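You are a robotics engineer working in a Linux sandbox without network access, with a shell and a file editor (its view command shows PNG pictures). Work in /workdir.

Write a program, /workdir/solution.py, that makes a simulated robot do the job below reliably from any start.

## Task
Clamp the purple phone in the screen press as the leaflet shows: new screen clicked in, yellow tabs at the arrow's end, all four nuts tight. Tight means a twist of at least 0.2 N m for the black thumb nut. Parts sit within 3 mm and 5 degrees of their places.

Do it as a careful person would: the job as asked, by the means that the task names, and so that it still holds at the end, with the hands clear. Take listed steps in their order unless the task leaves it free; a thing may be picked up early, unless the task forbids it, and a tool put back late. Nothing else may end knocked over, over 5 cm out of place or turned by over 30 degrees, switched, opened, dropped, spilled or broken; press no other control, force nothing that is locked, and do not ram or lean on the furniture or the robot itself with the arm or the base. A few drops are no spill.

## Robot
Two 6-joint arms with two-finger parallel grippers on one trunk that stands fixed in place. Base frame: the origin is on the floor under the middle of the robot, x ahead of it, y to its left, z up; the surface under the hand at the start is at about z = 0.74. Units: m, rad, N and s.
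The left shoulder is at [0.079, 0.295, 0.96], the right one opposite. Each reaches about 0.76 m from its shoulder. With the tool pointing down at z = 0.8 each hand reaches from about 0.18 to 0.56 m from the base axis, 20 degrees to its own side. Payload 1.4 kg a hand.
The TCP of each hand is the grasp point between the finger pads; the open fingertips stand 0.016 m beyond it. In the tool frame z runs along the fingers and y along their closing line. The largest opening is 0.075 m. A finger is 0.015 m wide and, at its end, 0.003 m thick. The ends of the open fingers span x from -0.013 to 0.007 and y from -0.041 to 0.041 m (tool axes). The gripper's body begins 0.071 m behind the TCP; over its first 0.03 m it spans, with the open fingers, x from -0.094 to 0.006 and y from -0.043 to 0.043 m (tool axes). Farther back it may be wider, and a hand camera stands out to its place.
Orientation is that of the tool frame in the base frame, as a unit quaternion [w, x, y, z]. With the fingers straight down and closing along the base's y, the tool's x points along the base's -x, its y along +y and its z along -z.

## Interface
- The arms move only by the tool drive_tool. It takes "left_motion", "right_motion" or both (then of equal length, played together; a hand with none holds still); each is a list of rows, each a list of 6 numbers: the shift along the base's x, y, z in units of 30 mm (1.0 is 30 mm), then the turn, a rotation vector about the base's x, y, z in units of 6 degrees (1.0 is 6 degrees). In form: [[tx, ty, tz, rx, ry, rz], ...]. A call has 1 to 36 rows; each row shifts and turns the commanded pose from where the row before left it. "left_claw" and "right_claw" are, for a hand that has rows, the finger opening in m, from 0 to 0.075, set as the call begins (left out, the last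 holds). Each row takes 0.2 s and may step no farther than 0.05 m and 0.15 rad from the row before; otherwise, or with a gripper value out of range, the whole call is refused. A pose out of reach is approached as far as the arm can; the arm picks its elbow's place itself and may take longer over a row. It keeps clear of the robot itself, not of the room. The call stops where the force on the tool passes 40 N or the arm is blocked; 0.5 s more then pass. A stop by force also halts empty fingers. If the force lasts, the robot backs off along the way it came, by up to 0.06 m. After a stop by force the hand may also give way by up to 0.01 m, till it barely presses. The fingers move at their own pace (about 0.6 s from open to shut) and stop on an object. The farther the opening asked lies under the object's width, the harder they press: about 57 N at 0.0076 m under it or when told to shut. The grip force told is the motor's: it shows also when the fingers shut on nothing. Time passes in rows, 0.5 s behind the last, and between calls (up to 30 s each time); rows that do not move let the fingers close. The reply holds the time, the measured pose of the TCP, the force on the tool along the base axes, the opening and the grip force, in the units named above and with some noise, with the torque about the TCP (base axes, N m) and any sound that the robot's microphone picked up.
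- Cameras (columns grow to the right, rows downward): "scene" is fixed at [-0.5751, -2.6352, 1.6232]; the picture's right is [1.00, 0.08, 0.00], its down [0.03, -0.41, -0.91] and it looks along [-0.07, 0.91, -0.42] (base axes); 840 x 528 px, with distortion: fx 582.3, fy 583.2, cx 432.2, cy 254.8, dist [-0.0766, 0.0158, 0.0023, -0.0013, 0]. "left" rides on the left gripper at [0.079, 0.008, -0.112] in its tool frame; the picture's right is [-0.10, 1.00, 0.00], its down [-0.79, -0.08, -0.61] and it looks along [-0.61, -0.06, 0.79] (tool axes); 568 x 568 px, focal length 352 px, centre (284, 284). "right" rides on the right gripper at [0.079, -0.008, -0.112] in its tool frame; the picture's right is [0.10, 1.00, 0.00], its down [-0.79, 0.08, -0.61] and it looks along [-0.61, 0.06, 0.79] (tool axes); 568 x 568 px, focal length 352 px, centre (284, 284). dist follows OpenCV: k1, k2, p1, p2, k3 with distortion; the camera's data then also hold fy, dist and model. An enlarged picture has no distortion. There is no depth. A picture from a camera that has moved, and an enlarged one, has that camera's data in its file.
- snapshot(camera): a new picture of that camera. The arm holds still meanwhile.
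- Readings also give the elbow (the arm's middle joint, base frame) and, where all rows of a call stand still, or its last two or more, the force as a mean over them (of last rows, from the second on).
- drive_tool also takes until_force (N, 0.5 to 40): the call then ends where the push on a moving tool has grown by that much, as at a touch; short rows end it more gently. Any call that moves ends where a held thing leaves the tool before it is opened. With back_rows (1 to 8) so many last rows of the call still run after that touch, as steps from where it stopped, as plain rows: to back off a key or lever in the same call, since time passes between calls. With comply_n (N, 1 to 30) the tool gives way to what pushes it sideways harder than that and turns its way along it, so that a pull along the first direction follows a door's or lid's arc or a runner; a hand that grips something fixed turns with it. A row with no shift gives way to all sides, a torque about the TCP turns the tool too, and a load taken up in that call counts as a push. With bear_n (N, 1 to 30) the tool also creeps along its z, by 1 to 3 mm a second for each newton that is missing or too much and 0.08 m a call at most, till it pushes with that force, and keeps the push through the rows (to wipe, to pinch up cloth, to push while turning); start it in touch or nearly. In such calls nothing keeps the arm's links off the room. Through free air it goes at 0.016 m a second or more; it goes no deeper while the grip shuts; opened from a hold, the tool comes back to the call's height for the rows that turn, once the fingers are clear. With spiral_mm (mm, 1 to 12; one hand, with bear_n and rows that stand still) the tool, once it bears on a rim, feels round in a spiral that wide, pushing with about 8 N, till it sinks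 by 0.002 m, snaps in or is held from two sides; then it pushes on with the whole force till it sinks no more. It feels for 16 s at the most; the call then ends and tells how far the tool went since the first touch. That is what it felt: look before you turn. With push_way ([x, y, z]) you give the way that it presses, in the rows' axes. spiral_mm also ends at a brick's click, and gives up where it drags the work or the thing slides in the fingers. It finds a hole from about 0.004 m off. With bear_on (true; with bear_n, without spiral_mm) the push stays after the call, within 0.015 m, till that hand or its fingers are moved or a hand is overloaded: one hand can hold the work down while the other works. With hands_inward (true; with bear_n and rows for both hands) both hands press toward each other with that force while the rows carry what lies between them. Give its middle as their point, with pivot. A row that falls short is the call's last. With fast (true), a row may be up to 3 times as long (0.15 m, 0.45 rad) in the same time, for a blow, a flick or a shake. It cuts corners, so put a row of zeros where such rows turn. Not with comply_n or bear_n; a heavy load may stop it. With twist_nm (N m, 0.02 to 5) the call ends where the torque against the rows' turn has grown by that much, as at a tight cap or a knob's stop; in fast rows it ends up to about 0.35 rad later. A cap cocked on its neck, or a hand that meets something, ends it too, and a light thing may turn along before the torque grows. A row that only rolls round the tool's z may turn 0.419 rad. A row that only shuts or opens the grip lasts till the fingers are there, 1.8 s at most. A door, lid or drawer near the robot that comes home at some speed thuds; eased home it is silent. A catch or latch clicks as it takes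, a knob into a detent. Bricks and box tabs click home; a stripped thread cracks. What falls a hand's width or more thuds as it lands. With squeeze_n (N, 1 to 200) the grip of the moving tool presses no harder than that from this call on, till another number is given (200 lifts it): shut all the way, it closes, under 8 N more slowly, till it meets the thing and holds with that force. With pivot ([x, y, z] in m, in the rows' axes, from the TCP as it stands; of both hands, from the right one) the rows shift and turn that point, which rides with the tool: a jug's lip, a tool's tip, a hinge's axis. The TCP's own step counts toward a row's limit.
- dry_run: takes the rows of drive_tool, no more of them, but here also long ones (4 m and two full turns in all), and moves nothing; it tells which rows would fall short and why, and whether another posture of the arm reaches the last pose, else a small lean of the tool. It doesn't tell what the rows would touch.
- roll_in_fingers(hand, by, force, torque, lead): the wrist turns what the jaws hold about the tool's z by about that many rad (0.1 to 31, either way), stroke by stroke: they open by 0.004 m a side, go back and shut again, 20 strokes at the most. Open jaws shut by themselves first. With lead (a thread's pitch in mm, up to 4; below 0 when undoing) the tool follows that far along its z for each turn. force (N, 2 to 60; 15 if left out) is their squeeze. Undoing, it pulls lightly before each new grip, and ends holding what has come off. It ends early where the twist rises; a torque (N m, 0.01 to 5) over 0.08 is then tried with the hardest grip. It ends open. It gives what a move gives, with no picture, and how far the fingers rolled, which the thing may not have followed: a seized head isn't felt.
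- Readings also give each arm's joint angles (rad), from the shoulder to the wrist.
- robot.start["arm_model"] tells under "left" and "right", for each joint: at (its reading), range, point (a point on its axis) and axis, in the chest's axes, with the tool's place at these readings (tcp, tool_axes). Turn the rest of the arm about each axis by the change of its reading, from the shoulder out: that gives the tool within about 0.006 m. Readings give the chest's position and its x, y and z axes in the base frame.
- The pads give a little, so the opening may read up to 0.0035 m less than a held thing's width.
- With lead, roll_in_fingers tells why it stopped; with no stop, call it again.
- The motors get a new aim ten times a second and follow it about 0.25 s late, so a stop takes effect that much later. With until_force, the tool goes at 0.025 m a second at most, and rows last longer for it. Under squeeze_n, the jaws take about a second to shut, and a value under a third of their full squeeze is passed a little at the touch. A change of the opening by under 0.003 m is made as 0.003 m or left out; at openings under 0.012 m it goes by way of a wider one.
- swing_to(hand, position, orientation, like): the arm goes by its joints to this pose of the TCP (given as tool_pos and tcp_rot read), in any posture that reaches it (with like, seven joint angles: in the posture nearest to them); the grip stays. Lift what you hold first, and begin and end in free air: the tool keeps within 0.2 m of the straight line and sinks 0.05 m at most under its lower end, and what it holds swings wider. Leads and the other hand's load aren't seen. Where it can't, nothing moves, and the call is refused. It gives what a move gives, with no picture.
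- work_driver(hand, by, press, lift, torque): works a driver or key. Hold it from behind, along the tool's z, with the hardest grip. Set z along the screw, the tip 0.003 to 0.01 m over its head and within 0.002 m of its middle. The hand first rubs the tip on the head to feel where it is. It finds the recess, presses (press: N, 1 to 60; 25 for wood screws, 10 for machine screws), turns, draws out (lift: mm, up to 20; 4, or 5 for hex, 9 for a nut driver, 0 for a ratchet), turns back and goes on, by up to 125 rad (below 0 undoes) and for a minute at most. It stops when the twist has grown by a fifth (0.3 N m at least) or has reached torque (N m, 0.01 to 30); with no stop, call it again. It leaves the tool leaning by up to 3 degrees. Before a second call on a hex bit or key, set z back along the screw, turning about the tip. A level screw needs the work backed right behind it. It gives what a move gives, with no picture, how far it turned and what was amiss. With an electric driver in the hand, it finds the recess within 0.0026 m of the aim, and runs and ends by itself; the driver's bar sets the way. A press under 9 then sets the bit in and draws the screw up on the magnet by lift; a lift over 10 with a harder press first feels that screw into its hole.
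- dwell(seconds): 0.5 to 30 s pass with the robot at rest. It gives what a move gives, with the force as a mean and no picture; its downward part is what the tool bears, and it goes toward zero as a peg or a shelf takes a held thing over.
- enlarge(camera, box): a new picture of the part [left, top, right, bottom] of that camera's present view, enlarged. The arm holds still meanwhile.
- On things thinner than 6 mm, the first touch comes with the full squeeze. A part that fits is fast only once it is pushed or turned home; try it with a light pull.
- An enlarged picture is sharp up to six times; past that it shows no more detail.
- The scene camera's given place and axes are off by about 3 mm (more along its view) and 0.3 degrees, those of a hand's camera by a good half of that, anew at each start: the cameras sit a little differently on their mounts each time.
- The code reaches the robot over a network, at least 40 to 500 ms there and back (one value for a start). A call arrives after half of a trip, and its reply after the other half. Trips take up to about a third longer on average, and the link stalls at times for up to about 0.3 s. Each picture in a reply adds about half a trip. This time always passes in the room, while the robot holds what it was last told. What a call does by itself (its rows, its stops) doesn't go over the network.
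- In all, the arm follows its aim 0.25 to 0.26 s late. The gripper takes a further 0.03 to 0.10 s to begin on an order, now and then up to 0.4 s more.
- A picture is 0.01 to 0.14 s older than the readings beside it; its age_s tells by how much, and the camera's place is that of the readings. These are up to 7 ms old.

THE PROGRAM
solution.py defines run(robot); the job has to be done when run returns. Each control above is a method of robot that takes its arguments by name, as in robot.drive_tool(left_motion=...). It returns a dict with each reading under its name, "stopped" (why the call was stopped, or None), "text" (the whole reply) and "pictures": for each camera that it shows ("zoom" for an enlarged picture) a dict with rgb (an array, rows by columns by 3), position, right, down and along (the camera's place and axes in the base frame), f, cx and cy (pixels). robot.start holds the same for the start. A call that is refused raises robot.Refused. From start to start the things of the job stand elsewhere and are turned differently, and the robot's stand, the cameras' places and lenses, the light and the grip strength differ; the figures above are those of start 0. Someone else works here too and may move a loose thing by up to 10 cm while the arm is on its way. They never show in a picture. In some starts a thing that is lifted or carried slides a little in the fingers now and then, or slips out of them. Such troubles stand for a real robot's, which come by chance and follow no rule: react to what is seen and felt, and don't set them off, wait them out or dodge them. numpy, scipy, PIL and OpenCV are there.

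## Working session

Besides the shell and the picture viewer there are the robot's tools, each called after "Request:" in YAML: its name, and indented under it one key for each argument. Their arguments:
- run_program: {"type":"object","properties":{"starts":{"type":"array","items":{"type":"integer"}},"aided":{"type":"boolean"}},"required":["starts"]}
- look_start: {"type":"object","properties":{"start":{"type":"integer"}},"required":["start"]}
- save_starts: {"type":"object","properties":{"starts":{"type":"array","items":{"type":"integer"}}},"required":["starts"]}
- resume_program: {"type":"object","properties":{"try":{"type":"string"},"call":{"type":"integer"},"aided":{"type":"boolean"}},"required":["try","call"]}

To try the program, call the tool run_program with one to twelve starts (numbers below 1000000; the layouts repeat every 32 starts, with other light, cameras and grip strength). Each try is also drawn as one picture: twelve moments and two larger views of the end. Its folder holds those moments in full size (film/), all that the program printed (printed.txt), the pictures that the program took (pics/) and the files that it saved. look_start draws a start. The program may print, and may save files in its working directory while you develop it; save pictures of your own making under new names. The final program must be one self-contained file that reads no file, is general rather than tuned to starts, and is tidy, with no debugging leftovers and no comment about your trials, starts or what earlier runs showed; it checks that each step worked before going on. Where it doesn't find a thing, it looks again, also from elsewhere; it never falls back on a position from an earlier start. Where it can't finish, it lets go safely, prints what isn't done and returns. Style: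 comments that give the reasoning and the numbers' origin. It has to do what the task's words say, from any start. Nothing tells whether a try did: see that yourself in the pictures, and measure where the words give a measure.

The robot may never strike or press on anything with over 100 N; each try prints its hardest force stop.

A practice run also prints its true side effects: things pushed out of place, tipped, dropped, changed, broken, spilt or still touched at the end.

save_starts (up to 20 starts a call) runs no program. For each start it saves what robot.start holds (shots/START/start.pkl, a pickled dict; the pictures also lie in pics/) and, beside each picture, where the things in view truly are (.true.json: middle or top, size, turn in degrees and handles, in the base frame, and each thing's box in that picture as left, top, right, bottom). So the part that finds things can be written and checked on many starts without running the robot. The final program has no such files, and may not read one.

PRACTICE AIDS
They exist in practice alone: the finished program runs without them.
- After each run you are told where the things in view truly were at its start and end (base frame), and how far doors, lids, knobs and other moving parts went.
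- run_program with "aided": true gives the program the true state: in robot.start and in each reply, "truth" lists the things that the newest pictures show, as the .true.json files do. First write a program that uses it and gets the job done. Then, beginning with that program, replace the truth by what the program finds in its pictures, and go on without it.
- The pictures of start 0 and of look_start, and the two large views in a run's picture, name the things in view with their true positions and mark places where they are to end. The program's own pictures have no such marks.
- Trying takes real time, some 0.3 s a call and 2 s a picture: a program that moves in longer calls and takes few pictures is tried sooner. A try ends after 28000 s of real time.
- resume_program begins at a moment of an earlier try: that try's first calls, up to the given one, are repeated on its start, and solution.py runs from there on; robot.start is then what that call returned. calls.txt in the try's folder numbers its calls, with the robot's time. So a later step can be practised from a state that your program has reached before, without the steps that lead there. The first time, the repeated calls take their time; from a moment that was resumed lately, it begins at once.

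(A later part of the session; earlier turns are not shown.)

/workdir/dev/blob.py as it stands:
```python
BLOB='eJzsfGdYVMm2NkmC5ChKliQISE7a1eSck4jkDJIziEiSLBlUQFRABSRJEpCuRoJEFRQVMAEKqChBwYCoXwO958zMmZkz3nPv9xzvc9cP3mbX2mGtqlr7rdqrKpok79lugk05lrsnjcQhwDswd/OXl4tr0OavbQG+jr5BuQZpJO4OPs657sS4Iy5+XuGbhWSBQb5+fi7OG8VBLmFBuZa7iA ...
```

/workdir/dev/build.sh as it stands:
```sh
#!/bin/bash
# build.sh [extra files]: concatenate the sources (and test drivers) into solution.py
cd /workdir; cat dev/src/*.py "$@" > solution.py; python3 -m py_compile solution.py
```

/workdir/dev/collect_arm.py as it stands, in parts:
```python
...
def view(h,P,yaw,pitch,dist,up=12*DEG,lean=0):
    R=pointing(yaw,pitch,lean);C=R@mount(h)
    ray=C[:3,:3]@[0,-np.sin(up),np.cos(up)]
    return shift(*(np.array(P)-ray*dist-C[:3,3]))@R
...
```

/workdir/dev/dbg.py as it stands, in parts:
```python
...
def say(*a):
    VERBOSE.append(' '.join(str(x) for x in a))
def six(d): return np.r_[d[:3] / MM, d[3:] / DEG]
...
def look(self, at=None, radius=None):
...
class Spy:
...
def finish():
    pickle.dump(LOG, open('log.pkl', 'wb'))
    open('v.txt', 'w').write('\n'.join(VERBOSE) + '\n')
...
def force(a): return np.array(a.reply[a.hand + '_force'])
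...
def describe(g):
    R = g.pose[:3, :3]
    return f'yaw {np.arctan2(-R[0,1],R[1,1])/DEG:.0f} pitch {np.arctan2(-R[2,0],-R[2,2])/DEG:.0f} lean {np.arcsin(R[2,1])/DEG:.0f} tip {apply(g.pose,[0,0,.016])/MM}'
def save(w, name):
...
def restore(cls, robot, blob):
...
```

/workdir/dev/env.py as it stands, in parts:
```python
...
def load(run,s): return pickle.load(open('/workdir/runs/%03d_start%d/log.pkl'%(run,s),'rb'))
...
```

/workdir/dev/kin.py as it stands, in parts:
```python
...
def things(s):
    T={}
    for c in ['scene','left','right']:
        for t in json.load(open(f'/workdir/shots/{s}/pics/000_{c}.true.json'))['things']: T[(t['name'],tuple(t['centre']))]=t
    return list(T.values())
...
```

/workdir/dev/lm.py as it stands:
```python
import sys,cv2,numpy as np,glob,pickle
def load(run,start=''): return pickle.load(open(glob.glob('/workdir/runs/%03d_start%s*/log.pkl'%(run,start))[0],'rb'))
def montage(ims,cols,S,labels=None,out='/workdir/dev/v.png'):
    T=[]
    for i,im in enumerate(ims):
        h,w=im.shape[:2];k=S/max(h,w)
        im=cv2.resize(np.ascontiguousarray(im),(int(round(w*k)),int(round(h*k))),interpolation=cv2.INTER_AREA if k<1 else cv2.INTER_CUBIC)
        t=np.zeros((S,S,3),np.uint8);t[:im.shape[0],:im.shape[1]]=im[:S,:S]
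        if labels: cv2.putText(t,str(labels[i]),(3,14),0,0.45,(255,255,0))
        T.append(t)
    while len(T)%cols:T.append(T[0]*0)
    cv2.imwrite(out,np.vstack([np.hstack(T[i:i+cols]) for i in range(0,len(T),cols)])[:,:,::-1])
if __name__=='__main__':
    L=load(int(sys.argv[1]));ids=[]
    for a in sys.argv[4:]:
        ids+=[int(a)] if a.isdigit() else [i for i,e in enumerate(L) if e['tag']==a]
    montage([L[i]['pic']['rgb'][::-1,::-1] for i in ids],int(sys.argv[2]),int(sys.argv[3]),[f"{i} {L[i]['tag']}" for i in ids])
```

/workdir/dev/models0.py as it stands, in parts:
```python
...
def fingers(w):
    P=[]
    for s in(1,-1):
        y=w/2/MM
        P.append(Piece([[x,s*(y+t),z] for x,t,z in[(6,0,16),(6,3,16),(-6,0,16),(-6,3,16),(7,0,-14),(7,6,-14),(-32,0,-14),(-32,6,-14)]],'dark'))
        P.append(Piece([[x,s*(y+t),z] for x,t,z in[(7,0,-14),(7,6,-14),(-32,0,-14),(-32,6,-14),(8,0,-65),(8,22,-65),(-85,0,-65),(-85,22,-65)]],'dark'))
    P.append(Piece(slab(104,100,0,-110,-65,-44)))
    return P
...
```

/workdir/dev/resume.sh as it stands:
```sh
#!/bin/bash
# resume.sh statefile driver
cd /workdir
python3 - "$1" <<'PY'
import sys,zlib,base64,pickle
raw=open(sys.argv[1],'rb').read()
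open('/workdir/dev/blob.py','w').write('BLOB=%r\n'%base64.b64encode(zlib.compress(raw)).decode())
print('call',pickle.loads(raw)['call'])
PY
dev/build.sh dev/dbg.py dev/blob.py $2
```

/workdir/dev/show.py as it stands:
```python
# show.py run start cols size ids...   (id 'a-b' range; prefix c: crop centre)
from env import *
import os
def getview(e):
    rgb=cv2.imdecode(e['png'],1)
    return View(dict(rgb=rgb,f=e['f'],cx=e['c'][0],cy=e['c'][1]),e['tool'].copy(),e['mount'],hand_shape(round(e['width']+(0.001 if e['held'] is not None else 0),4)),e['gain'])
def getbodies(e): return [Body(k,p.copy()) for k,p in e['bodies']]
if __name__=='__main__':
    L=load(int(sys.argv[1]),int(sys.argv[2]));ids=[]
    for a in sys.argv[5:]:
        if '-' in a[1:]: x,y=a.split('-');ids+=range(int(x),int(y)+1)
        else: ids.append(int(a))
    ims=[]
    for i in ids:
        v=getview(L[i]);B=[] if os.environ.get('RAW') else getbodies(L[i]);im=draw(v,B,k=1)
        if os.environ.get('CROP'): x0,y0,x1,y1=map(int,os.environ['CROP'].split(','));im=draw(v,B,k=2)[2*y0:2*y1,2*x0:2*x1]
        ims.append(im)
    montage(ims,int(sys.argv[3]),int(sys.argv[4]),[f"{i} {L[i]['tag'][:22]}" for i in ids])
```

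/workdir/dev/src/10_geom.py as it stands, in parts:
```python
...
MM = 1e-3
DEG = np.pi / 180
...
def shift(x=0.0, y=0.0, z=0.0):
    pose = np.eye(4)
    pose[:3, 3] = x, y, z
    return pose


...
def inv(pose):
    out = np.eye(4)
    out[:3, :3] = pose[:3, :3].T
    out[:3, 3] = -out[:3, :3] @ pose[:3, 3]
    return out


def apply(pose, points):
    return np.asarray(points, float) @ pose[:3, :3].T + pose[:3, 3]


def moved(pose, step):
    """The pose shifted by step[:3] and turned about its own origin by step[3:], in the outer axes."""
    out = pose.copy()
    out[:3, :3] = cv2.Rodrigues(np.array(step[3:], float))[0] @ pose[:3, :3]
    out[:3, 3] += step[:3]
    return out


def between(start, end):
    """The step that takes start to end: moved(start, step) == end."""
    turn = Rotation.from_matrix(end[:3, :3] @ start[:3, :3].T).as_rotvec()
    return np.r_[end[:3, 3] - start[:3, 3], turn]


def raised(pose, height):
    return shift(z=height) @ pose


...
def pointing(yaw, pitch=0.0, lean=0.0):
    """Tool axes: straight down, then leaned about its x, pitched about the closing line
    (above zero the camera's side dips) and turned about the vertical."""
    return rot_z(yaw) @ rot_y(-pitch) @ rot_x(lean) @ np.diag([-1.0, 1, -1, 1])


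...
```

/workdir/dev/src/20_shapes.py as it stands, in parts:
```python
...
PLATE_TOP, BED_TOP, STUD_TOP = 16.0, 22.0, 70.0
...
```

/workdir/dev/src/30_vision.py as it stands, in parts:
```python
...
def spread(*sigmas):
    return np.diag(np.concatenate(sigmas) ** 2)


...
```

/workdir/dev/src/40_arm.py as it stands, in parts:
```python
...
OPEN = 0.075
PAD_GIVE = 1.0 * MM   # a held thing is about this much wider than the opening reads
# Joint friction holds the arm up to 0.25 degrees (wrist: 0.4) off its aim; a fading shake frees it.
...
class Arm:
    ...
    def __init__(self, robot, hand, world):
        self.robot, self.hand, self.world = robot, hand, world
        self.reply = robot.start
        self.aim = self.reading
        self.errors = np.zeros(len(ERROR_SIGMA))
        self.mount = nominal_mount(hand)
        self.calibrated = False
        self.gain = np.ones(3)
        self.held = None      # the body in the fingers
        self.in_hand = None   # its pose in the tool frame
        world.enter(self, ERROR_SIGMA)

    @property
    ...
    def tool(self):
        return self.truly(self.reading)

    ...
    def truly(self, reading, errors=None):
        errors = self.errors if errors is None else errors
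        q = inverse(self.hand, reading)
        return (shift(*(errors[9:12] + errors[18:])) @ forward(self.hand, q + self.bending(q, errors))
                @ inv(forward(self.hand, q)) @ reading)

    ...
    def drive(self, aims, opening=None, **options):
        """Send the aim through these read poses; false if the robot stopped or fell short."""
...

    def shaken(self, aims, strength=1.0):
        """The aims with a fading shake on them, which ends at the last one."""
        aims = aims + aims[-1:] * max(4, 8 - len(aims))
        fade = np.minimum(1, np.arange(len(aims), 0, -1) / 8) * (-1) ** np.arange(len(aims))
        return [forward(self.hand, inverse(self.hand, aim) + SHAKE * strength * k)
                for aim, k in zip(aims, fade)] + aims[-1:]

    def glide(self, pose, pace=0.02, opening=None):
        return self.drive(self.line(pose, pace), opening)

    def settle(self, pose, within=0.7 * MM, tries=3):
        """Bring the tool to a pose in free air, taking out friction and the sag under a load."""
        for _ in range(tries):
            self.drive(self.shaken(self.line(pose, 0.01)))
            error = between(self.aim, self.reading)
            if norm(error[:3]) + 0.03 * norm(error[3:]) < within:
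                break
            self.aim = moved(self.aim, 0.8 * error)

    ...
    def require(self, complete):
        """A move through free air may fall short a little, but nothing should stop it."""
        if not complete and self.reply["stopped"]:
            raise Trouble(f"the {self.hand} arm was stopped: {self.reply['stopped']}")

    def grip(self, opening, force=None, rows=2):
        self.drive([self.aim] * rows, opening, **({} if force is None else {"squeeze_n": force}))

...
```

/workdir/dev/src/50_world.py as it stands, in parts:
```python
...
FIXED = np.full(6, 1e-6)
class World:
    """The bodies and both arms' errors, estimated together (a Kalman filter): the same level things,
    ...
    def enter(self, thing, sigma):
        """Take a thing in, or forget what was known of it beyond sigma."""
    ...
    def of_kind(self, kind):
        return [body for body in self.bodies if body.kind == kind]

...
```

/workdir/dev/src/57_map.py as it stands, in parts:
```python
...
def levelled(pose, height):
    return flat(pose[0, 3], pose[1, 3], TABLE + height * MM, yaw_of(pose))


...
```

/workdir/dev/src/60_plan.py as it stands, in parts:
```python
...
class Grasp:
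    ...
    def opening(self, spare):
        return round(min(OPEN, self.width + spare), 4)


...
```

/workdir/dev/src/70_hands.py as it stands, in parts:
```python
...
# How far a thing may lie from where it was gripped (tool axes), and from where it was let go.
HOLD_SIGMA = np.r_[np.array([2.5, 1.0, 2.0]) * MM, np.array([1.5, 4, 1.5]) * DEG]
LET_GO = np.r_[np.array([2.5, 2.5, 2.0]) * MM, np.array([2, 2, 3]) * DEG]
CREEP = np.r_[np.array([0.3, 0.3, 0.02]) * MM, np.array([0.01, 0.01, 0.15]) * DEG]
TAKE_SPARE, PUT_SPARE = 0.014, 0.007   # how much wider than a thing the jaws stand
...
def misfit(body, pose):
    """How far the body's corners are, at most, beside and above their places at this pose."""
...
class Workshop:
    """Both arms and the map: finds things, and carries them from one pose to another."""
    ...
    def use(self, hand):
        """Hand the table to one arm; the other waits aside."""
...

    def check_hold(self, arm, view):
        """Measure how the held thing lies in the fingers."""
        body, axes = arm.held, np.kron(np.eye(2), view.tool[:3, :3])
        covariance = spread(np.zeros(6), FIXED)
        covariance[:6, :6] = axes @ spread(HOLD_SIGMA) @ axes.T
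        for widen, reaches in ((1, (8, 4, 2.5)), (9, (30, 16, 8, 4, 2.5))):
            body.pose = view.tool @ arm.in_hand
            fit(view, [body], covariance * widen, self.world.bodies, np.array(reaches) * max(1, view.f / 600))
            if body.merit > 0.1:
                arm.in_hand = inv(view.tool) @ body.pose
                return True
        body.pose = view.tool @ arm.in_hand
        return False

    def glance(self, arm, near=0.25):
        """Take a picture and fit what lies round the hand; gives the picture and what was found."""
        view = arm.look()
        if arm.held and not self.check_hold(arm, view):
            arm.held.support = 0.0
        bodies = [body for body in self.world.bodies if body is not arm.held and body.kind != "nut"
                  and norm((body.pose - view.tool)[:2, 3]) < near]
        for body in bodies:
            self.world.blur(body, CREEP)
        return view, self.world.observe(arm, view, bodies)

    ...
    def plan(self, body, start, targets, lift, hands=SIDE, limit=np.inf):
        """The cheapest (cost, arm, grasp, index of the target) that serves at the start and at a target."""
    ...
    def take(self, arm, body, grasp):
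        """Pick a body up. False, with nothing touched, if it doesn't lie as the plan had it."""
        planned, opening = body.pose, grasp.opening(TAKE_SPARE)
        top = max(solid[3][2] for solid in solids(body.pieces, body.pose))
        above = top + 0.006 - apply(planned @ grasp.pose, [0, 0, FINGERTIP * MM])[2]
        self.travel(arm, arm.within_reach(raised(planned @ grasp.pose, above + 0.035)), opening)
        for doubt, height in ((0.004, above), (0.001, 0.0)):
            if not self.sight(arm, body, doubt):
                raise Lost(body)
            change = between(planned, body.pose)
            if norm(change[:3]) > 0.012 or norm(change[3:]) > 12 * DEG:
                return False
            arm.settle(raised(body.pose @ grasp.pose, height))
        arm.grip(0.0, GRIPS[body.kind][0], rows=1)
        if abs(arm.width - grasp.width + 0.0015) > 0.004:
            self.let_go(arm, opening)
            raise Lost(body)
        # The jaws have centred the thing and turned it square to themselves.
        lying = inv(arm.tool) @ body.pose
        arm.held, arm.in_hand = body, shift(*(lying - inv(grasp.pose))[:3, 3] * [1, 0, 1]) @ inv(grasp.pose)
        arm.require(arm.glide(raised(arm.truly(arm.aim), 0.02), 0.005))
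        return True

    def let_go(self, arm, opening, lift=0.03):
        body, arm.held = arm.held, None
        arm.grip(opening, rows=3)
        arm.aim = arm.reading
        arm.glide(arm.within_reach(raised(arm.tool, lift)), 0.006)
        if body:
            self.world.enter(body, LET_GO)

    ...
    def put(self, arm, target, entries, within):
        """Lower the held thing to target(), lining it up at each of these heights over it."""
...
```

View /workdir/dev/v.png

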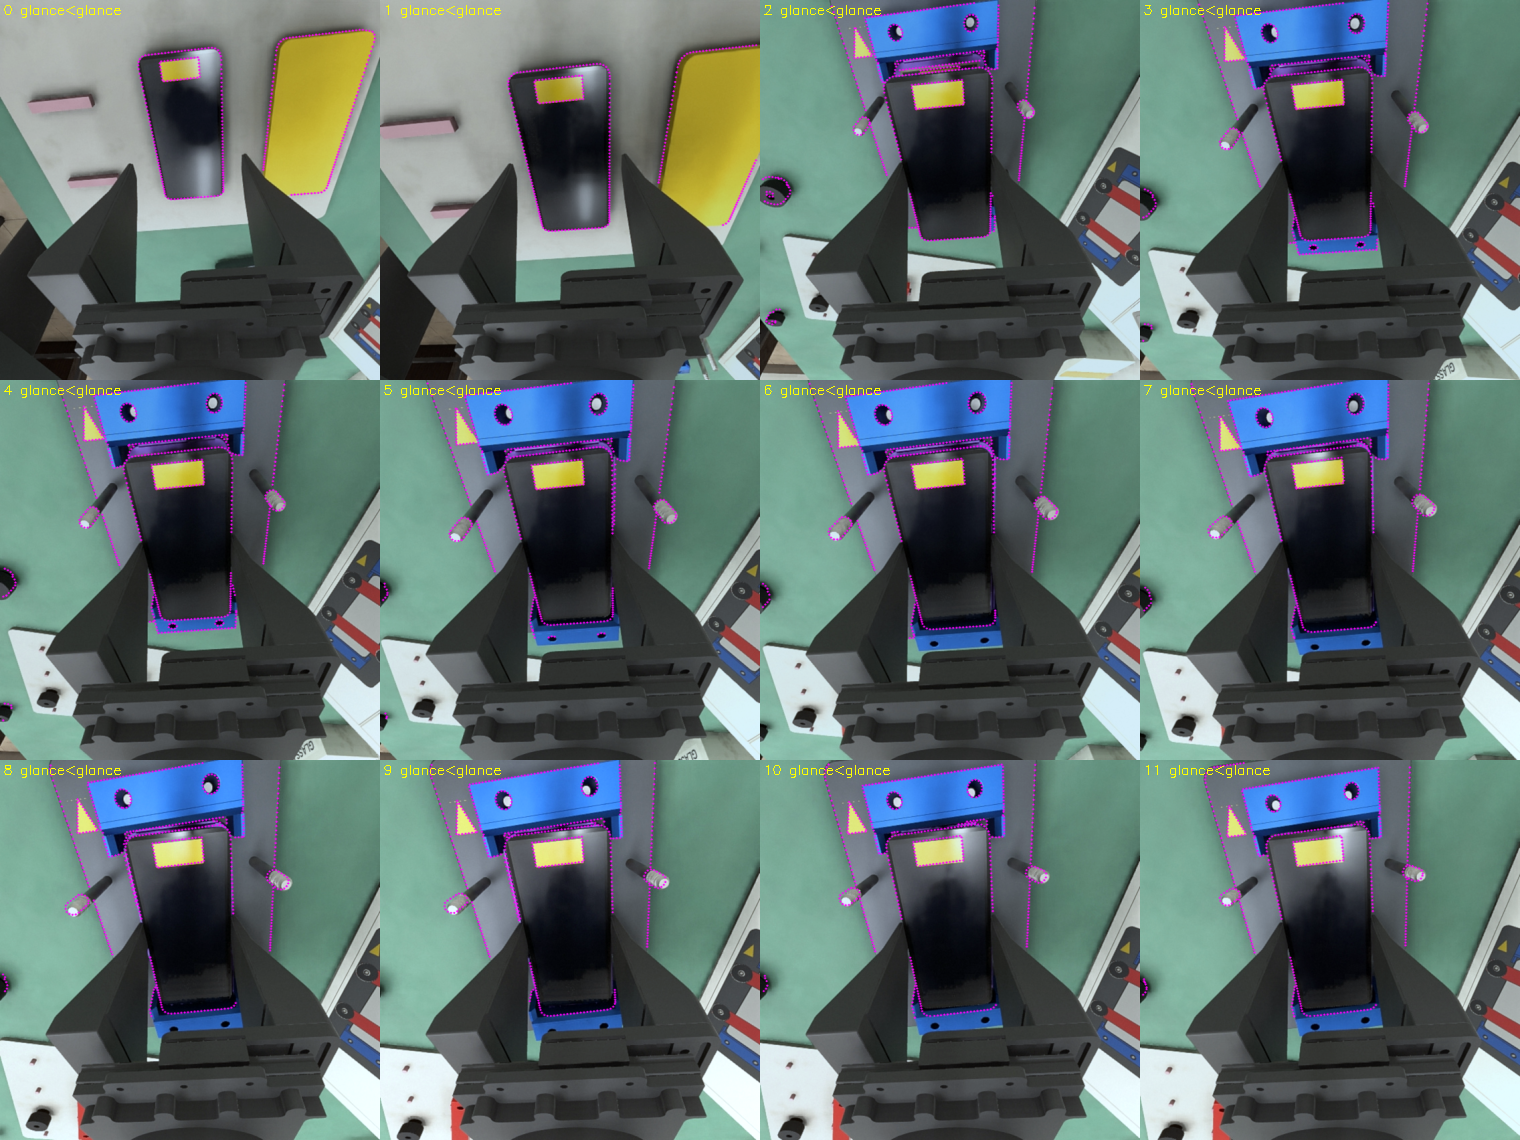

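```bash
cd /workdir/dev; python3 - <<'E'
s=open('src/70_hands.py').read()
old=s[s.index('    def check_hold'):s.index('    def glance')]
new='''    def check_hold(self, arm, view):
        """Measure how the held thing lies in the fingers. Edges of things close by mislead the fit, so
        once there is a measure, it stands until another fits clearly better."""
        body, axes = arm.held, np.kron(np.eye(2), view.tool[:3, :3])
        tried = []
        for sigma, reaches, bonus in ((FIXED, (2.5,), 0.1 if arm.hold_seen else -0.05),
                                      (HOLD_SIGMA, (8, 4, 2.5), 0), (SLIP_SIGMA, (30, 16, 8, 4, 2.5), -0.05)):
            covariance = spread(sigma, FIXED)
            covariance[:6, :6] = axes @ covariance[:6, :6] @ axes.T
            body.pose = view.tool @ arm.in_hand
            fit(view, [body], covariance, self.world.bodies, np.array(reaches) * max(1, view.f / 600))
            tried.append((body.merit + bonus, body.support, body.pose))
            if tried[-1][0] > 0.42:
                break
        _, body.support, body.pose = max(tried, key=lambda item: item[0])
        if body.support > 0.55:
            arm.in_hand, arm.hold_seen = inv(view.tool) @ body.pose, True
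        body.pose = view.tool @ arm.in_hand
        return body.support > 0.45

'''
s=s.replace(old,new)
s=s.replace('''HOLD_SIGMA = np.r_[np.array([2.5, 1.0, 2.0]) * MM, np.array([1.5, 4, 1.5]) * DEG]
''','''HOLD_SIGMA = np.r_[np.array([2.5, 0.7, 1.5]) * MM, np.array([0.7, 3, 0.7]) * DEG]
SLIP_SIGMA = np.r_[np.array([8, 0.5, 6]) * MM, np.array([0.5, 12, 0.5]) * DEG]
''')
s=s.replace('''        arm.held, arm.in_hand = body, shift(*(lying - inv(grasp.pose))[:3, 3] * [1, 0, 1]) @ inv(grasp.pose)
        arm.require(arm.glide(raised(arm.truly(arm.aim), 0.02), 0.005))
''','''        arm.held, arm.hold_seen = body, False
        arm.in_hand = shift(*(lying - inv(grasp.pose))[:3, 3] * [1, 0, 1]) @ inv(grasp.pose)
        arm.require(arm.glide(raised(arm.truly(arm.aim), 0.02), 0.005))
        self.glance(arm)
''')
open('src/70_hands.py','w').write(s)
s=open('src/40_arm.py').read()
s=s.replace('''        self.in_hand = None   # its pose in the tool frame
''','''        self.in_hand = None   # its pose in the tool frame
        self.hold_seen = False
''')
s=s.replace('self.aim = moved(self.aim, 0.8 * error)','self.aim = moved(self.aim, 0.6 * error)')
s=s.replace('def shaken(self, aims, strength=1.0):','def shaken(self, aims, strength=1.5):').replace('max(4, 8 - len(aims))','max(5, 10 - len(aims))').replace('np.arange(len(aims), 0, -1) / 8)','np.arange(len(aims), 0, -1) / 10)')
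s=s.replace('PAD_GIVE = 1.0 * MM ','PAD_GIVE = 0.4 * MM ')
open('src/40_arm.py','w').write(s)
E
cat > t13.py <<'E'
from show import *
import types
L=load(int(sys.argv[1]),int(sys.argv[2]))
w=Workshop.__new__(Workshop);w.world=World()
arm=types.SimpleNamespace(held=None)
_fit=fit
def fit(v,b,*a,**k):
    r=_fit(v,b,*a,**k);print(f'{b[0].support:.2f}',end=' ');return r
import env;env.fit=fit
last=None
for i,e in enumerate(L):
    if e['held'] is None: last=None;continue
    v=getview(e);w.world.bodies=getbodies(e);arm.held=w.world.bodies[e['held']]
    if last is None: arm.in_hand=inv(v.tool)@arm.held.pose;arm.hold_seen=False;last=1
    h=arm.in_hand;print(i,arm.held.kind,end=' ');r=w.check_hold(arm,v);d=between(h,arm.in_hand);print(r,np.r_[d[:3]/MM,d[3:]/DEG].round(1))
E
python3 t13.py 16 0 | head -14; python3 t13.py 15 0
```

```text
2 screen 0.85 0.95 True [-0.2  0.  -0.  -0.   0.2  0. ]
3 screen 0.84 True [ 0.  0. -0. -0. -0. -0.]
4 screen 0.84 True [ 0. -0. -0.  0. -0.  0.]
5 screen 0.77 0.80 0.83 True [ 0.  0.  0. -0. -0.  0.]
6 screen 0.68 0.75 0.71 True [ 0.  0.  0. -0. -0.  0.]
7 screen 0.46 0.78 0.69 True [-0.   0.3 -0.9 -0.3 -3.  -0.3]
8 screen 0.53 0.79 0.67 True [-0.1 -0.1 -0.2 -0.1 -2.4 -0. ]
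9 screen 0.44 0.64 0.59 True [ 0.5 -0.5 -0.8  0.1  0.6  0.6]
10 screen 0.28 0.63 0.60 True [-0.6  0.3  1.1  0.  -3.3 -0.3]
11 screen 0.63 0.64 0.47 True [ 0.  0.  0. -0.  0. -0.]
12 screen 0.59 0.57 0.46 True [ 0.  0.  0. -0.  0. -0.]
13 screen 0.61 0.73 0.71 True [ 0.3 -0.  -0.5  0.4 -0.8 -0. ]
14 screen 0.49 0.65 0.51 True [-0.2  0.3  0.4  0.1 -2.9 -0.2]
15 screen 0.64 0.74 0.59 True [-0.  -0.1  0.8 -0.   2.5  0.3]
18 stop 0.95 0.96 True [-0.  -0.1  0.1  0.1 -0.   0.1]
19 stop 0.93 True [ 0. -0.  0.  0.  0.  0.]
20 stop 0.95 True [ 0. -0. -0. -0.  0. -0.]
24 stop 0.87 0.87 0.87 True [-0. -0.  0.  0. -0. -0.]
25 stop 0.26 0.93 True [ 1.3 -0.   3.1  0.1 -1.1  0.2]
26 stop 0.93 True [ 0.  0.  0.  0. -0. -0.]
27 stop 0.93 True [-0.  0. -0.  0. -0.  0.]
28 stop 0.89 True [-0.  0.  0.  0. -0.  0.]
29 stop 0.95 True [-0.  0.  0.  0. -0. -0.]
30 stop 0.93 True [ 0.  0.  0.  0. -0.  0.]
34 phone 0.72 0.85 0.86 True [-0.2 -0.   0.9 -0.  -0.1  0. ]
35 phone 0.84 True [ 0. -0.  0.  0. -0.  0.]
36 phone 0.78 0.79 0.79 True [ 0. -0.  0.  0.  0.  0.]
37 phone 0.83 True [ 0. -0.  0.  0.  0. -0.]
38 phone 0.93 True [-0.  0. -0.  0. -0. -0.]
39 phone 0.87 True [ 0. -0.  0.  0.  0.  0.]
40 phone 0.84 True [ 0.  0.  0.  0.  0. -0.]
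41 phone 0.96 True [ 0. -0. -0.  0.  0. -0.]
42 phone 0.87 True [ 0. -0.  0. -0.  0.  0.]
43 phone 0.86 True [ 0.  0.  0. -0.  0. -0.]
44 phone 0.93 True [-0.  0. -0. -0.  0. -0.]
```

```bash
cd /workdir/dev; cat t6.py; python3 - <<'E'
from kin import things
for t in things(2): print({k:v for k,v in t.items() if k not in('box',)})
E
cat > d3.py <<'E'
def run(robot):
    w=restore(Workshop,Spy(robot),BLOB)
    try:
        base=w.world.of_kind('base')[0];phone=w.world.of_kind('phone')[0]
        phone.pose=levelled(phone.pose,BED_TOP);w.world.enter(phone,np.r_[.001,.001,.0003,.002,.002,.01])
        def do(body,on,seats,entries,within):
            c,arm,g,i=w.plan(body,body.pose,[on.pose@s for s in seats],entries[0])
            say('plan',body.kind,c,arm.hand,describe(g),i)
            w.use(arm.hand)
            say('take',w.take(arm,body,g))
            say('put',w.put(arm,lambda:on.pose@seats[i],entries,within))
            w.let_go(arm,g.opening(PUT_SPARE),0.04)
            w.glance(arm);misfit(body,on.pose@seats[i])
            return arm,g
        screen=w.world.of_kind('screen')[0]
        arm,g=do(screen,phone,[shift(z=0.0095)],[0.016,0.003],0.0006)
        arm.look(apply(screen.pose,[-.04,0,0]),.04)
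        save(w,'screen')
        arm.grip(0,200,rows=3)
        P=phone.pose@shift(0,0,.010)@pointing(0)@shift(z=-.016)
        arm.settle(raised(P,.003));w.glance(arm)
        for n in (5,10,15,20,25):
            arm.drive([arm.aim]*8,bear_n=n);say(n,six(between(P,arm.tool)),force(arm),arm.reply['text'][-330:].replace('\n','|'))
            w.glance(arm);misfit(screen,phone.pose@shift(z=.007))
        arm.aim=arm.reading;arm.glide(raised(P,.04),.005);arm.grip(.06,rows=3);w.glance(arm);misfit(screen,phone.pose@shift(z=.007))
        arm.look(apply(screen.pose,[-.04,0,0]),.04)
        save(w,'clicked')
    except Exception: traceback.print_exc()
    finish()
E
cd ..; dev/resume.sh runs/015_start0/phone.state dev/d3.py
```

```text
from env import *
def truth(s):
    o=[]
    for t in things(s):
        if t['name'] in NAMES:
            k=NAMES[t['name']];o.append((k,np.array(t['centre']),t['yaw']+(180 if k=='stop' else 0),t))
    return o
if __name__=='__main__':
  for s in map(int,sys.argv[1:]):
    L=load(13,s);w=World();f=Fake(s);A={h:Arm(f,h,w) for h in SIDE};T=truth(s);ims=[];t0=time.time()
    for i,e in enumerate(L):
        if e['tag']!='survey': continue
        a=A[e['hand']];a.gain=white_balance(e['rgb'],a.gain);v=mkview(a,e);area=work_area(v);B=[]
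        for k in LOOKS: B+=detect(v,k,w.tool_covariance(a),area)
        o=''
        for b in B:
            k,c,y,_=min((t for t in T if t[0]==b.kind),key=lambda t:norm(t[1][:2]-b.pose[:2,3]))
            dy=wrap(yaw_of(b.pose)-y*DEG)/DEG
            if b.kind in('bar','pad','plate'): dy=(dy+90)%180-90
            o+=f' {b.kind}:{b.support:.2f}/{norm(c[:2]-b.pose[:2,3])/MM:.0f}/{dy:.0f}'
        print(s,i,o);ims.append(draw(v,B))
    print(time.time()-t0)
    montage(ims,4,440)
{'name': 'screen press base', 'centre': [0.49, 0.186, 0.775], 'size': [0.2, 0.12, 0.07], 'yaw': 114.0, 'tilt': 0, 'foot_top_z': [0.74, 0.81]}
{'name': 'purple phone', 'centre': [0.386, 0.473, 0.756], 'size': [0.124, 0.058, 0.008], 'yaw': -89.0, 'tilt': 0, 'foot_top_z': [0.752, 0.76]}
{'name': 'yellow cushion pad', 'centre': [0.566, 0.475, 0.756], 'size': [0.122, 0.056, 0.008], 'yaw': -89.0, 'tilt': 0, 'foot_top_z': [0.752, 0.76]}
{'name': 'pressure plate', 'centre': [0.538, -0.13, 0.757], 'size': [0.123, 0.057, 0.01], 'yaw': -104.0, 'tilt': 0, 'foot_top_z': [0.752, 0.762]}
{'name': 'blue end stop', 'centre': [0.331, 0.291, 0.753], 'size': [0.031, 0.068, 0.026], 'yaw': 73.0, 'tilt': 0, 'foot_top_z': [0.74, 0.766]}
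{'name': 'red clamp bar', 'centre': [0.465, -0.111, 0.757], 'size': [0.114, 0.02, 0.01], 'yaw': -104.0, 'tilt': 0, 'foot_top_z': [0.752, 0.762]}
{'name': 'blue end stop', 'centre': [0.342, 0.103, 0.753], 'size': [0.031, 0.068, 0.026], 'yaw': 52.0, 'tilt': 0, 'foot_top_z': [0.74, 0.766]}
{'name': 'red clamp bar', 'centre': [0.412, -0.098, 0.757], 'size': [0.114, 0.02, 0.01], 'yaw': -104.0, 'tilt': 0, 'foot_top_z': [0.752, 0.762]}
{'name': 'new black screen', 'centre': [0.476, 0.474, 0.753], 'size': [0.12, 0.054, 0.003], 'yaw': -89.0, 'tilt': 0, 'foot_top_z': [0.752, 0.755]}
{'name': 'black thumb nut', 'centre': [0.32, -0.017, 0.751], 'size': [0.026, 0.026, 0.017], 'yaw': -86.0, 'tilt': 48, 'foot_top_z': [0.733, 0.769]}
{'name': 'black thumb nut', 'centre': [0.349, -0.069, 0.753], 'size': [0.026, 0.026, 0.017], 'yaw': 171.0, 'tilt': 0, 'foot_top_z': [0.745, 0.762]}
{'name': 'black thumb nut', 'centre': [0.347, -0.11, 0.753], 'size': [0.026, 0.026, 0.017], 'yaw': -104.0, 'tilt': 0, 'foot_top_z': [0.745, 0.762]}
{'name': 'black thumb nut', 'centre': [0.256, -0.152, 0.748], 'size': [0.026, 0.026, 0.017], 'yaw': 59.0, 'tilt': 0, 'foot_top_z': [0.74, 0.757]}
{'name': 'clamp rest', 'centre': [0.451, -0.107, 0.746], 'size': [0.22, 0.27, 0.012], 'yaw': -104.0, 'tilt': 0, 'foot_top_z': [0.74, 0.752]}
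{'name': 'phone rest', 'centre': [0.476, 0.474, 0.746], 'size': [0.22, 0.27, 0.012], 'yaw': -89.0, 'tilt': 0, 'foot_top_z': [0.74, 0.752]}
call 146
```

Request:
resume_program:
  try: "015_start0"
  call: 146

```text
start 0: the program ran to its end; ended at 375 s after 52 calls; force stops 0; side effects: none; picture: runs/018_start0/film.png
truly, at the start (base frame, m): screen press base middle [0.524, 0.173, 0.775], turned -76.0 degrees; purple phone middle [0.328, 0.431, 0.756], turned -87.0 degrees; yellow cushion pad middle [0.508, 0.441, 0.756], turned -87.0 degrees; pressure plate middle [0.558, -0.112, 0.757], turned -96.0 degrees; blue end stop middle [0.381, 0.167, 0.753], turned -36.0 degrees; red clamp bar middle [0.484, -0.105, 0.757], turned -96.0 degrees; blue end stop middle [0.292, 0.186, 0.753], turned 172.0 degrees; red clamp bar middle [0.429, -0.099, 0.757], turned -96.0 degrees; new black screen middle [0.418, 0.436, 0.753], turned -87.0 degrees; black thumb nut middle [0.363, 0.092, 0.748], turned 56.0 degrees; black thumb nut middle [0.295, -0.012, 0.748], turned -76.0 degrees; black thumb nut middle [0.366, -0.12, 0.753], turned -96.0 degrees; black thumb nut middle [0.278, -0.194, 0.748], turned 166.0 degrees; clamp rest middle [0.469, -0.103, 0.746], turned -96.0 degrees; phone rest middle [0.418, 0.436, 0.746], turned -87.0 degrees; leaflet middle [0.753, 0.231, 0.873], turned -89.0 degrees
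truly, at the end (base frame, m): screen press base middle [0.524, 0.173, 0.775], turned -76.0 degrees; purple phone middle [0.524, 0.174, 0.766], turned -76.0 degrees; yellow cushion pad middle [0.508, 0.441, 0.756], turned -87.0 degrees; pressure plate middle [0.558, -0.112, 0.757], turned -96.0 degrees; blue end stop middle [0.508, 0.24, 0.769], turned 103.0 degrees; red clamp bar middle [0.484, -0.105, 0.757], turned -96.0 degrees; blue end stop middle [0.54, 0.106, 0.769], turned -76.0 degrees; red clamp bar middle [0.429, -0.099, 0.757], turned -96.0 degrees; new black screen middle [0.524, 0.174, 0.769], turned -76.0 degrees; black thumb nut middle [0.363, 0.092, 0.748], turned 56.0 degrees; black thumb nut middle [0.295, -0.012, 0.748], turned -76.0 degrees; black thumb nut middle [0.366, -0.12, 0.753], turned -96.0 degrees; black thumb nut middle [0.278, -0.194, 0.748], turned 166.0 degrees; leaflet middle [0.753, 0.231, 0.873], turned -89.0 degrees; clamp rest middle [0.469, -0.103, 0.746], turned -96.0 degrees; phone rest middle [0.418, 0.436, 0.746], turned -87.0 degrees
```

```bash
cd /workdir; cat runs/018_start0/v.txt | cut -c1-420; cd dev; python3 show.py 18 0 4 380 4-19 2>&1 | tail -1
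```

```text
plan screen 0.6718055011873213 left yaw -0 pitch -0 lean 0 tip [-5.  0. -1.] 0
  [pic 0 call 149 t 287 glance<glance]
   tool [ 0.6 -0.9 -0.1 -0.  -0.1 -0.1] screen:0.83 pad:1.00
  settle left [ 0.7  0.9  0.9  0.  -0.1  0.1] F [ 1.3  1.9 -0.8]
  [pic 1 call 153 t 296 glance<glance]
   tool [-0.2  0.1 -0.2 -0.   0.  -0. ] screen:0.91 pad:1.00
  settle left [-0.7 -0.1 -0.6  0.1  0.2  0. ] F [-1.8 -0.6 -1.6]
  grip left 0.0 -> 0.0538 15.8 F [ 0.   0.4 -0.1]
  [pic 2 call 159 t 309 glance<glance]
   tool [ 0.1 -0.2 -0.3 -0.   0.  -0. ] pad:1.00 held 0.91 [ 0.6 -0.1 -0.5  0.1  0.1  0.1]
take True
  [pic 3 call 162 t 314 glance<glance]
   tool [-0.1  0.6  1.1  0.  -0.1  0. ] phone:0.92 stop:0.76 base:0.84 held 0.90 [ 0.  0.  0. -0. -0.  0.]
  settle left [ 0.2  0.2 -0.1 -0.1 -0.  -0. ] F [-4.1  1.2 -0.6]
  [pic 4 call 164 t 318 glance<glance]
   tool [ 0.1  0.7 -0.2  0.1 -0.   0.1] stop:0.74 base:0.86 stop:0.95 held 0.80 [ 0.  0.  0. -0. -0.  0.]
   misfit screen [ 1.1 -0.2] [ 0.3  1.  -0.2 -0.  -0.   0.1]
  settle left [ 0.  -0.3  0.4 -0.2 -0.2 -0. ] F [ 3.2 -1.2 -0.2]
  [pic 5 call 167 t 324 glance<glance]
   tool [-0.3 -0.3  0.1  0.1  0.  -0.1] phone:0.80 stop:0.73 base:0.83 stop:0.98 held 0.82 [ 0.  0.  0. -0. -0.  0.]
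   misfit screen [0.8 0.8] [-0.3 -0.6  0.6 -0.1 -0.2 -0.2]
  settle left [-0.3 -0.2 -0.4 -0.3  0.1  0.1] F [-3.2  0.9 -0.8]
  [pic 6 call 169 t 328 glance<glance]
   tool [ 0.3  0.   0.   0.  -0.1  0. ] stop:0.77 base:0.86 stop:0.98 held 0.82 [ 0.  0.  0. -0. -0.  0.]
   misfit screen [ 0.3 -0.1] [-0.1 -0.2 -0.3 -0.2  0.   0.1]
  settle left [-0.1 -0.3  0.1 -0.2 -0.1  0.1] F [-4.4  0.8  0.3]
  [pic 7 call 173 t 337 glance<glance]
   tool [ 0.2 -0.   0.2  0.  -0.1 -0.1] phone:0.62 stop:0.74 base:0.86 stop:1.00 held 0.77 [ 0.  0.  0. -0. -0.  0.]
   misfit screen [0.5 0.5] [ 0.3 -0.3  0.3 -0.1 -0.1  0.1]
  [pic 8 call 175 t 340 glance<glance]
   tool [-0.  -0.1  0.5  0.1 -0.1 -0. ] phone:0.73 stop:0.81 base:0.86 stop:1.00 held 0.71 [ 0.  0.  0. -0. -0. -0.]
   misfit screen [2.4 2. ] [-1.5  1.8  1.6  0.3  0.1  0.1]
put True
  grip left 0.0611 -> 0.0608 0.1 F [-5.4  1.7  3.1]
  [pic 9 call 178 t 344 glance<glance]
   tool [ 0.3  1.   0.4  0.1 -0.1  0.1] phone:0.50 screen:0.71 stop:0.86 base:0.87 stop:1.00
   misfit screen [1.9 9.4] [-0.3  1.3  4.1 -4.9 -1.   0.1]
  [pic 10 call 179 t 344 run<<module>]
== saved screen at call 179
  grip left 0 -> 0.0 43.7 F [ 2.2 -0.7  0.1]
  settle left [-0.8 -0.2 -1.5  0.   0.1 -0. ] F [-5.9  1.5  0.3]
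  [pic 11 call 184 t 356 glance<glance]
   tool [ 0.2  0.5  0.7  0.1 -0.1  0.1] phone:0.55 screen:0.59 stop:0.68 base:0.80
5 [-0.6  0.6  0.3  0.3 -0.2 -0. ] [ 4.7 -2.2  7.1] ip_width: 0.0743|right_finger_force: 0.1|right_joint angles: [-0.494, -0.04, 0.0, 1.866, 1.18, 1.592, -0.094]|right_elbow: [0.068, -0.304, 1.2239]|left joints allow a turn about the tool's z of: [1.047, -0.524]|chest position: [-0.0001, 0.0001, 0.9601]|chest axes: [[1.0, 0.0, 0.0001], [0.0, 1.0, 0.0001], [-0.0001, -0.0001, 1.0]]
  [pic 12 call 186 t 358 glance<glance]
   tool [ 0.2 -0.2  0.9  0.  -0.1 -0. ] phone:0.55 screen:0.55 stop:0.65 base:0.80
   misfit screen [ 1.9 11.7] [-0.   1.4  6.2 -5.1 -1.2  0.1]
10 [-0.8  1.4 -0.1  0.6 -0.3 -0. ] [ 2.9 -2.2 12.5] grip_width: 0.0743|right_finger_force: 0.1|right_joint angles: [-0.494, -0.04, 0.0, 1.866, 1.18, 1.592, -0.094]|right_elbow: [0.068, -0.304, 1.2239]|left joints allow a turn about the tool's z of: [1.047, -0.524]|chest position: [-0.0002, -0.0, 0.9601]|chest axes: [[1.0, 0.0, 0.0002], [0.0, 1.0, 0.0001], [-0.0002, -0.0001, 1.0]]
  [pic 13 call 188 t 361 glance<glance]
   tool [ 0.3 -0.8  1.2  0.  -0.2 -0.1] phone:0.70 screen:0.53 stop:0.68 base:0.79
   misfit screen [ 2.2 11.8] [-0.1  1.6  6.2 -5.2 -1.2  0. ]
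15 [-1.1  0.9 -0.8  0.9 -0.5 -0.2] [ 0.  -1.6 16.5] grip_width: 0.0743|right_finger_force: 0.1|right_joint angles: [-0.494, -0.04, 0.0, 1.866, 1.18, 1.592, -0.094]|right_elbow: [0.068, -0.304, 1.2239]|left joints allow a turn about the tool's z of: [1.047, -0.524]|chest position: [-0.0003, -0.0, 0.9601]|chest axes: [[1.0, 0.0, 0.0003], [0.0, 1.0, 0.0001], [-0.0003, -0.0001, 1.0]]
  [pic 14 call 190 t 364 glance<glance]
   tool [ 0.5 -0.1  1.8  0.1 -0.2 -0. ] phone:0.89 screen:0.53 stop:0.64 base:0.77
   misfit screen [ 2.3 12. ] [-0.2  1.8  6.4 -5.1 -1.3  0. ]
  call 191 drive_tool stopped None ['heard: snap']
20 [-1.1  1.1 -1.6  1.1 -0.6 -0.2] [ 2.2 -3.  20.4] 743|right_finger_force: 0.0|right_joint angles: [-0.494, -0.04, 0.0, 1.866, 1.18, 1.592, -0.094]|right_elbow: [0.068, -0.304, 1.2239]|left joints allow a turn about the tool's z of: [1.047, -0.524]|chest position: [-0.0003, -0.0001, 0.9601]|chest axes: [[1.0, 0.0, 0.0004], [0.0, 1.0, 0.0002], [-0.0004, -0.0002, 1.0]]|heard: snap
  [pic 15 call 192 t 367 glance<glance]
   tool [ 0.4 -0.5  1.7  0.  -0.2 -0. ] phone:0.93 screen:0.52 stop:0.63 base:0.82
   misfit screen [ 2.3 12.1] [-0.4  1.8  6.5 -5.1 -1.3 -0. ]
25 [-2.6  2.  -3.2  1.6 -0.5 -0.3] [-0.6 -2.4 24.9] p_width: 0.0743|right_finger_force: 0.0|right_joint angles: [-0.494, -0.04, 0.0, 1.866, 1.18, 1.592, -0.094]|right_elbow: [0.068, -0.304, 1.2239]|left joints allow a turn about the tool's z of: [1.047, -0.698]|chest position: [-0.0004, -0.0001, 0.9601]|chest axes: [[1.0, 0.0, 0.0005], [0.0, 1.0, 0.0002], [-0.0005, -0.0002, 1.0]]
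  [pic 16 call 194 t 370 glance<glance]
   tool [ 1.8 -1.1  3.3 -0.1 -0.5 -0.1] phone:0.78 screen:0.51 base:0.82
   misfit screen [ 2.6 12.1] [-0.5  2.   6.5 -5.1 -1.3 -0.1]
  grip left 0.06 -> 0.0599 0.0 F [ 2.6 -1.7  0.1]
  [pic 17 call 197 t 375 glance<glance]
   tool [-0.8  0.3 -0.5  0.1  0.2 -0. ] phone:0.79 screen:0.54 stop:0.51 base:0.88 stop:0.96
   misfit screen [ 2.6 12.3] [-0.4  2.   6.6 -5.2 -1.4  0. ]
  [pic 18 call 198 t 375 run<<module>]
== saved clicked at call 198
IndexError: list index out of range
```

```bash
cd /workdir/dev; CROP=100,0,470,440 python3 show.py 18 0 3 520 7 8 9 17 && cp v.png v1.png; RAW=1 python3 show.py 18 0 2 700 10 18
```

```text
(no output)
```

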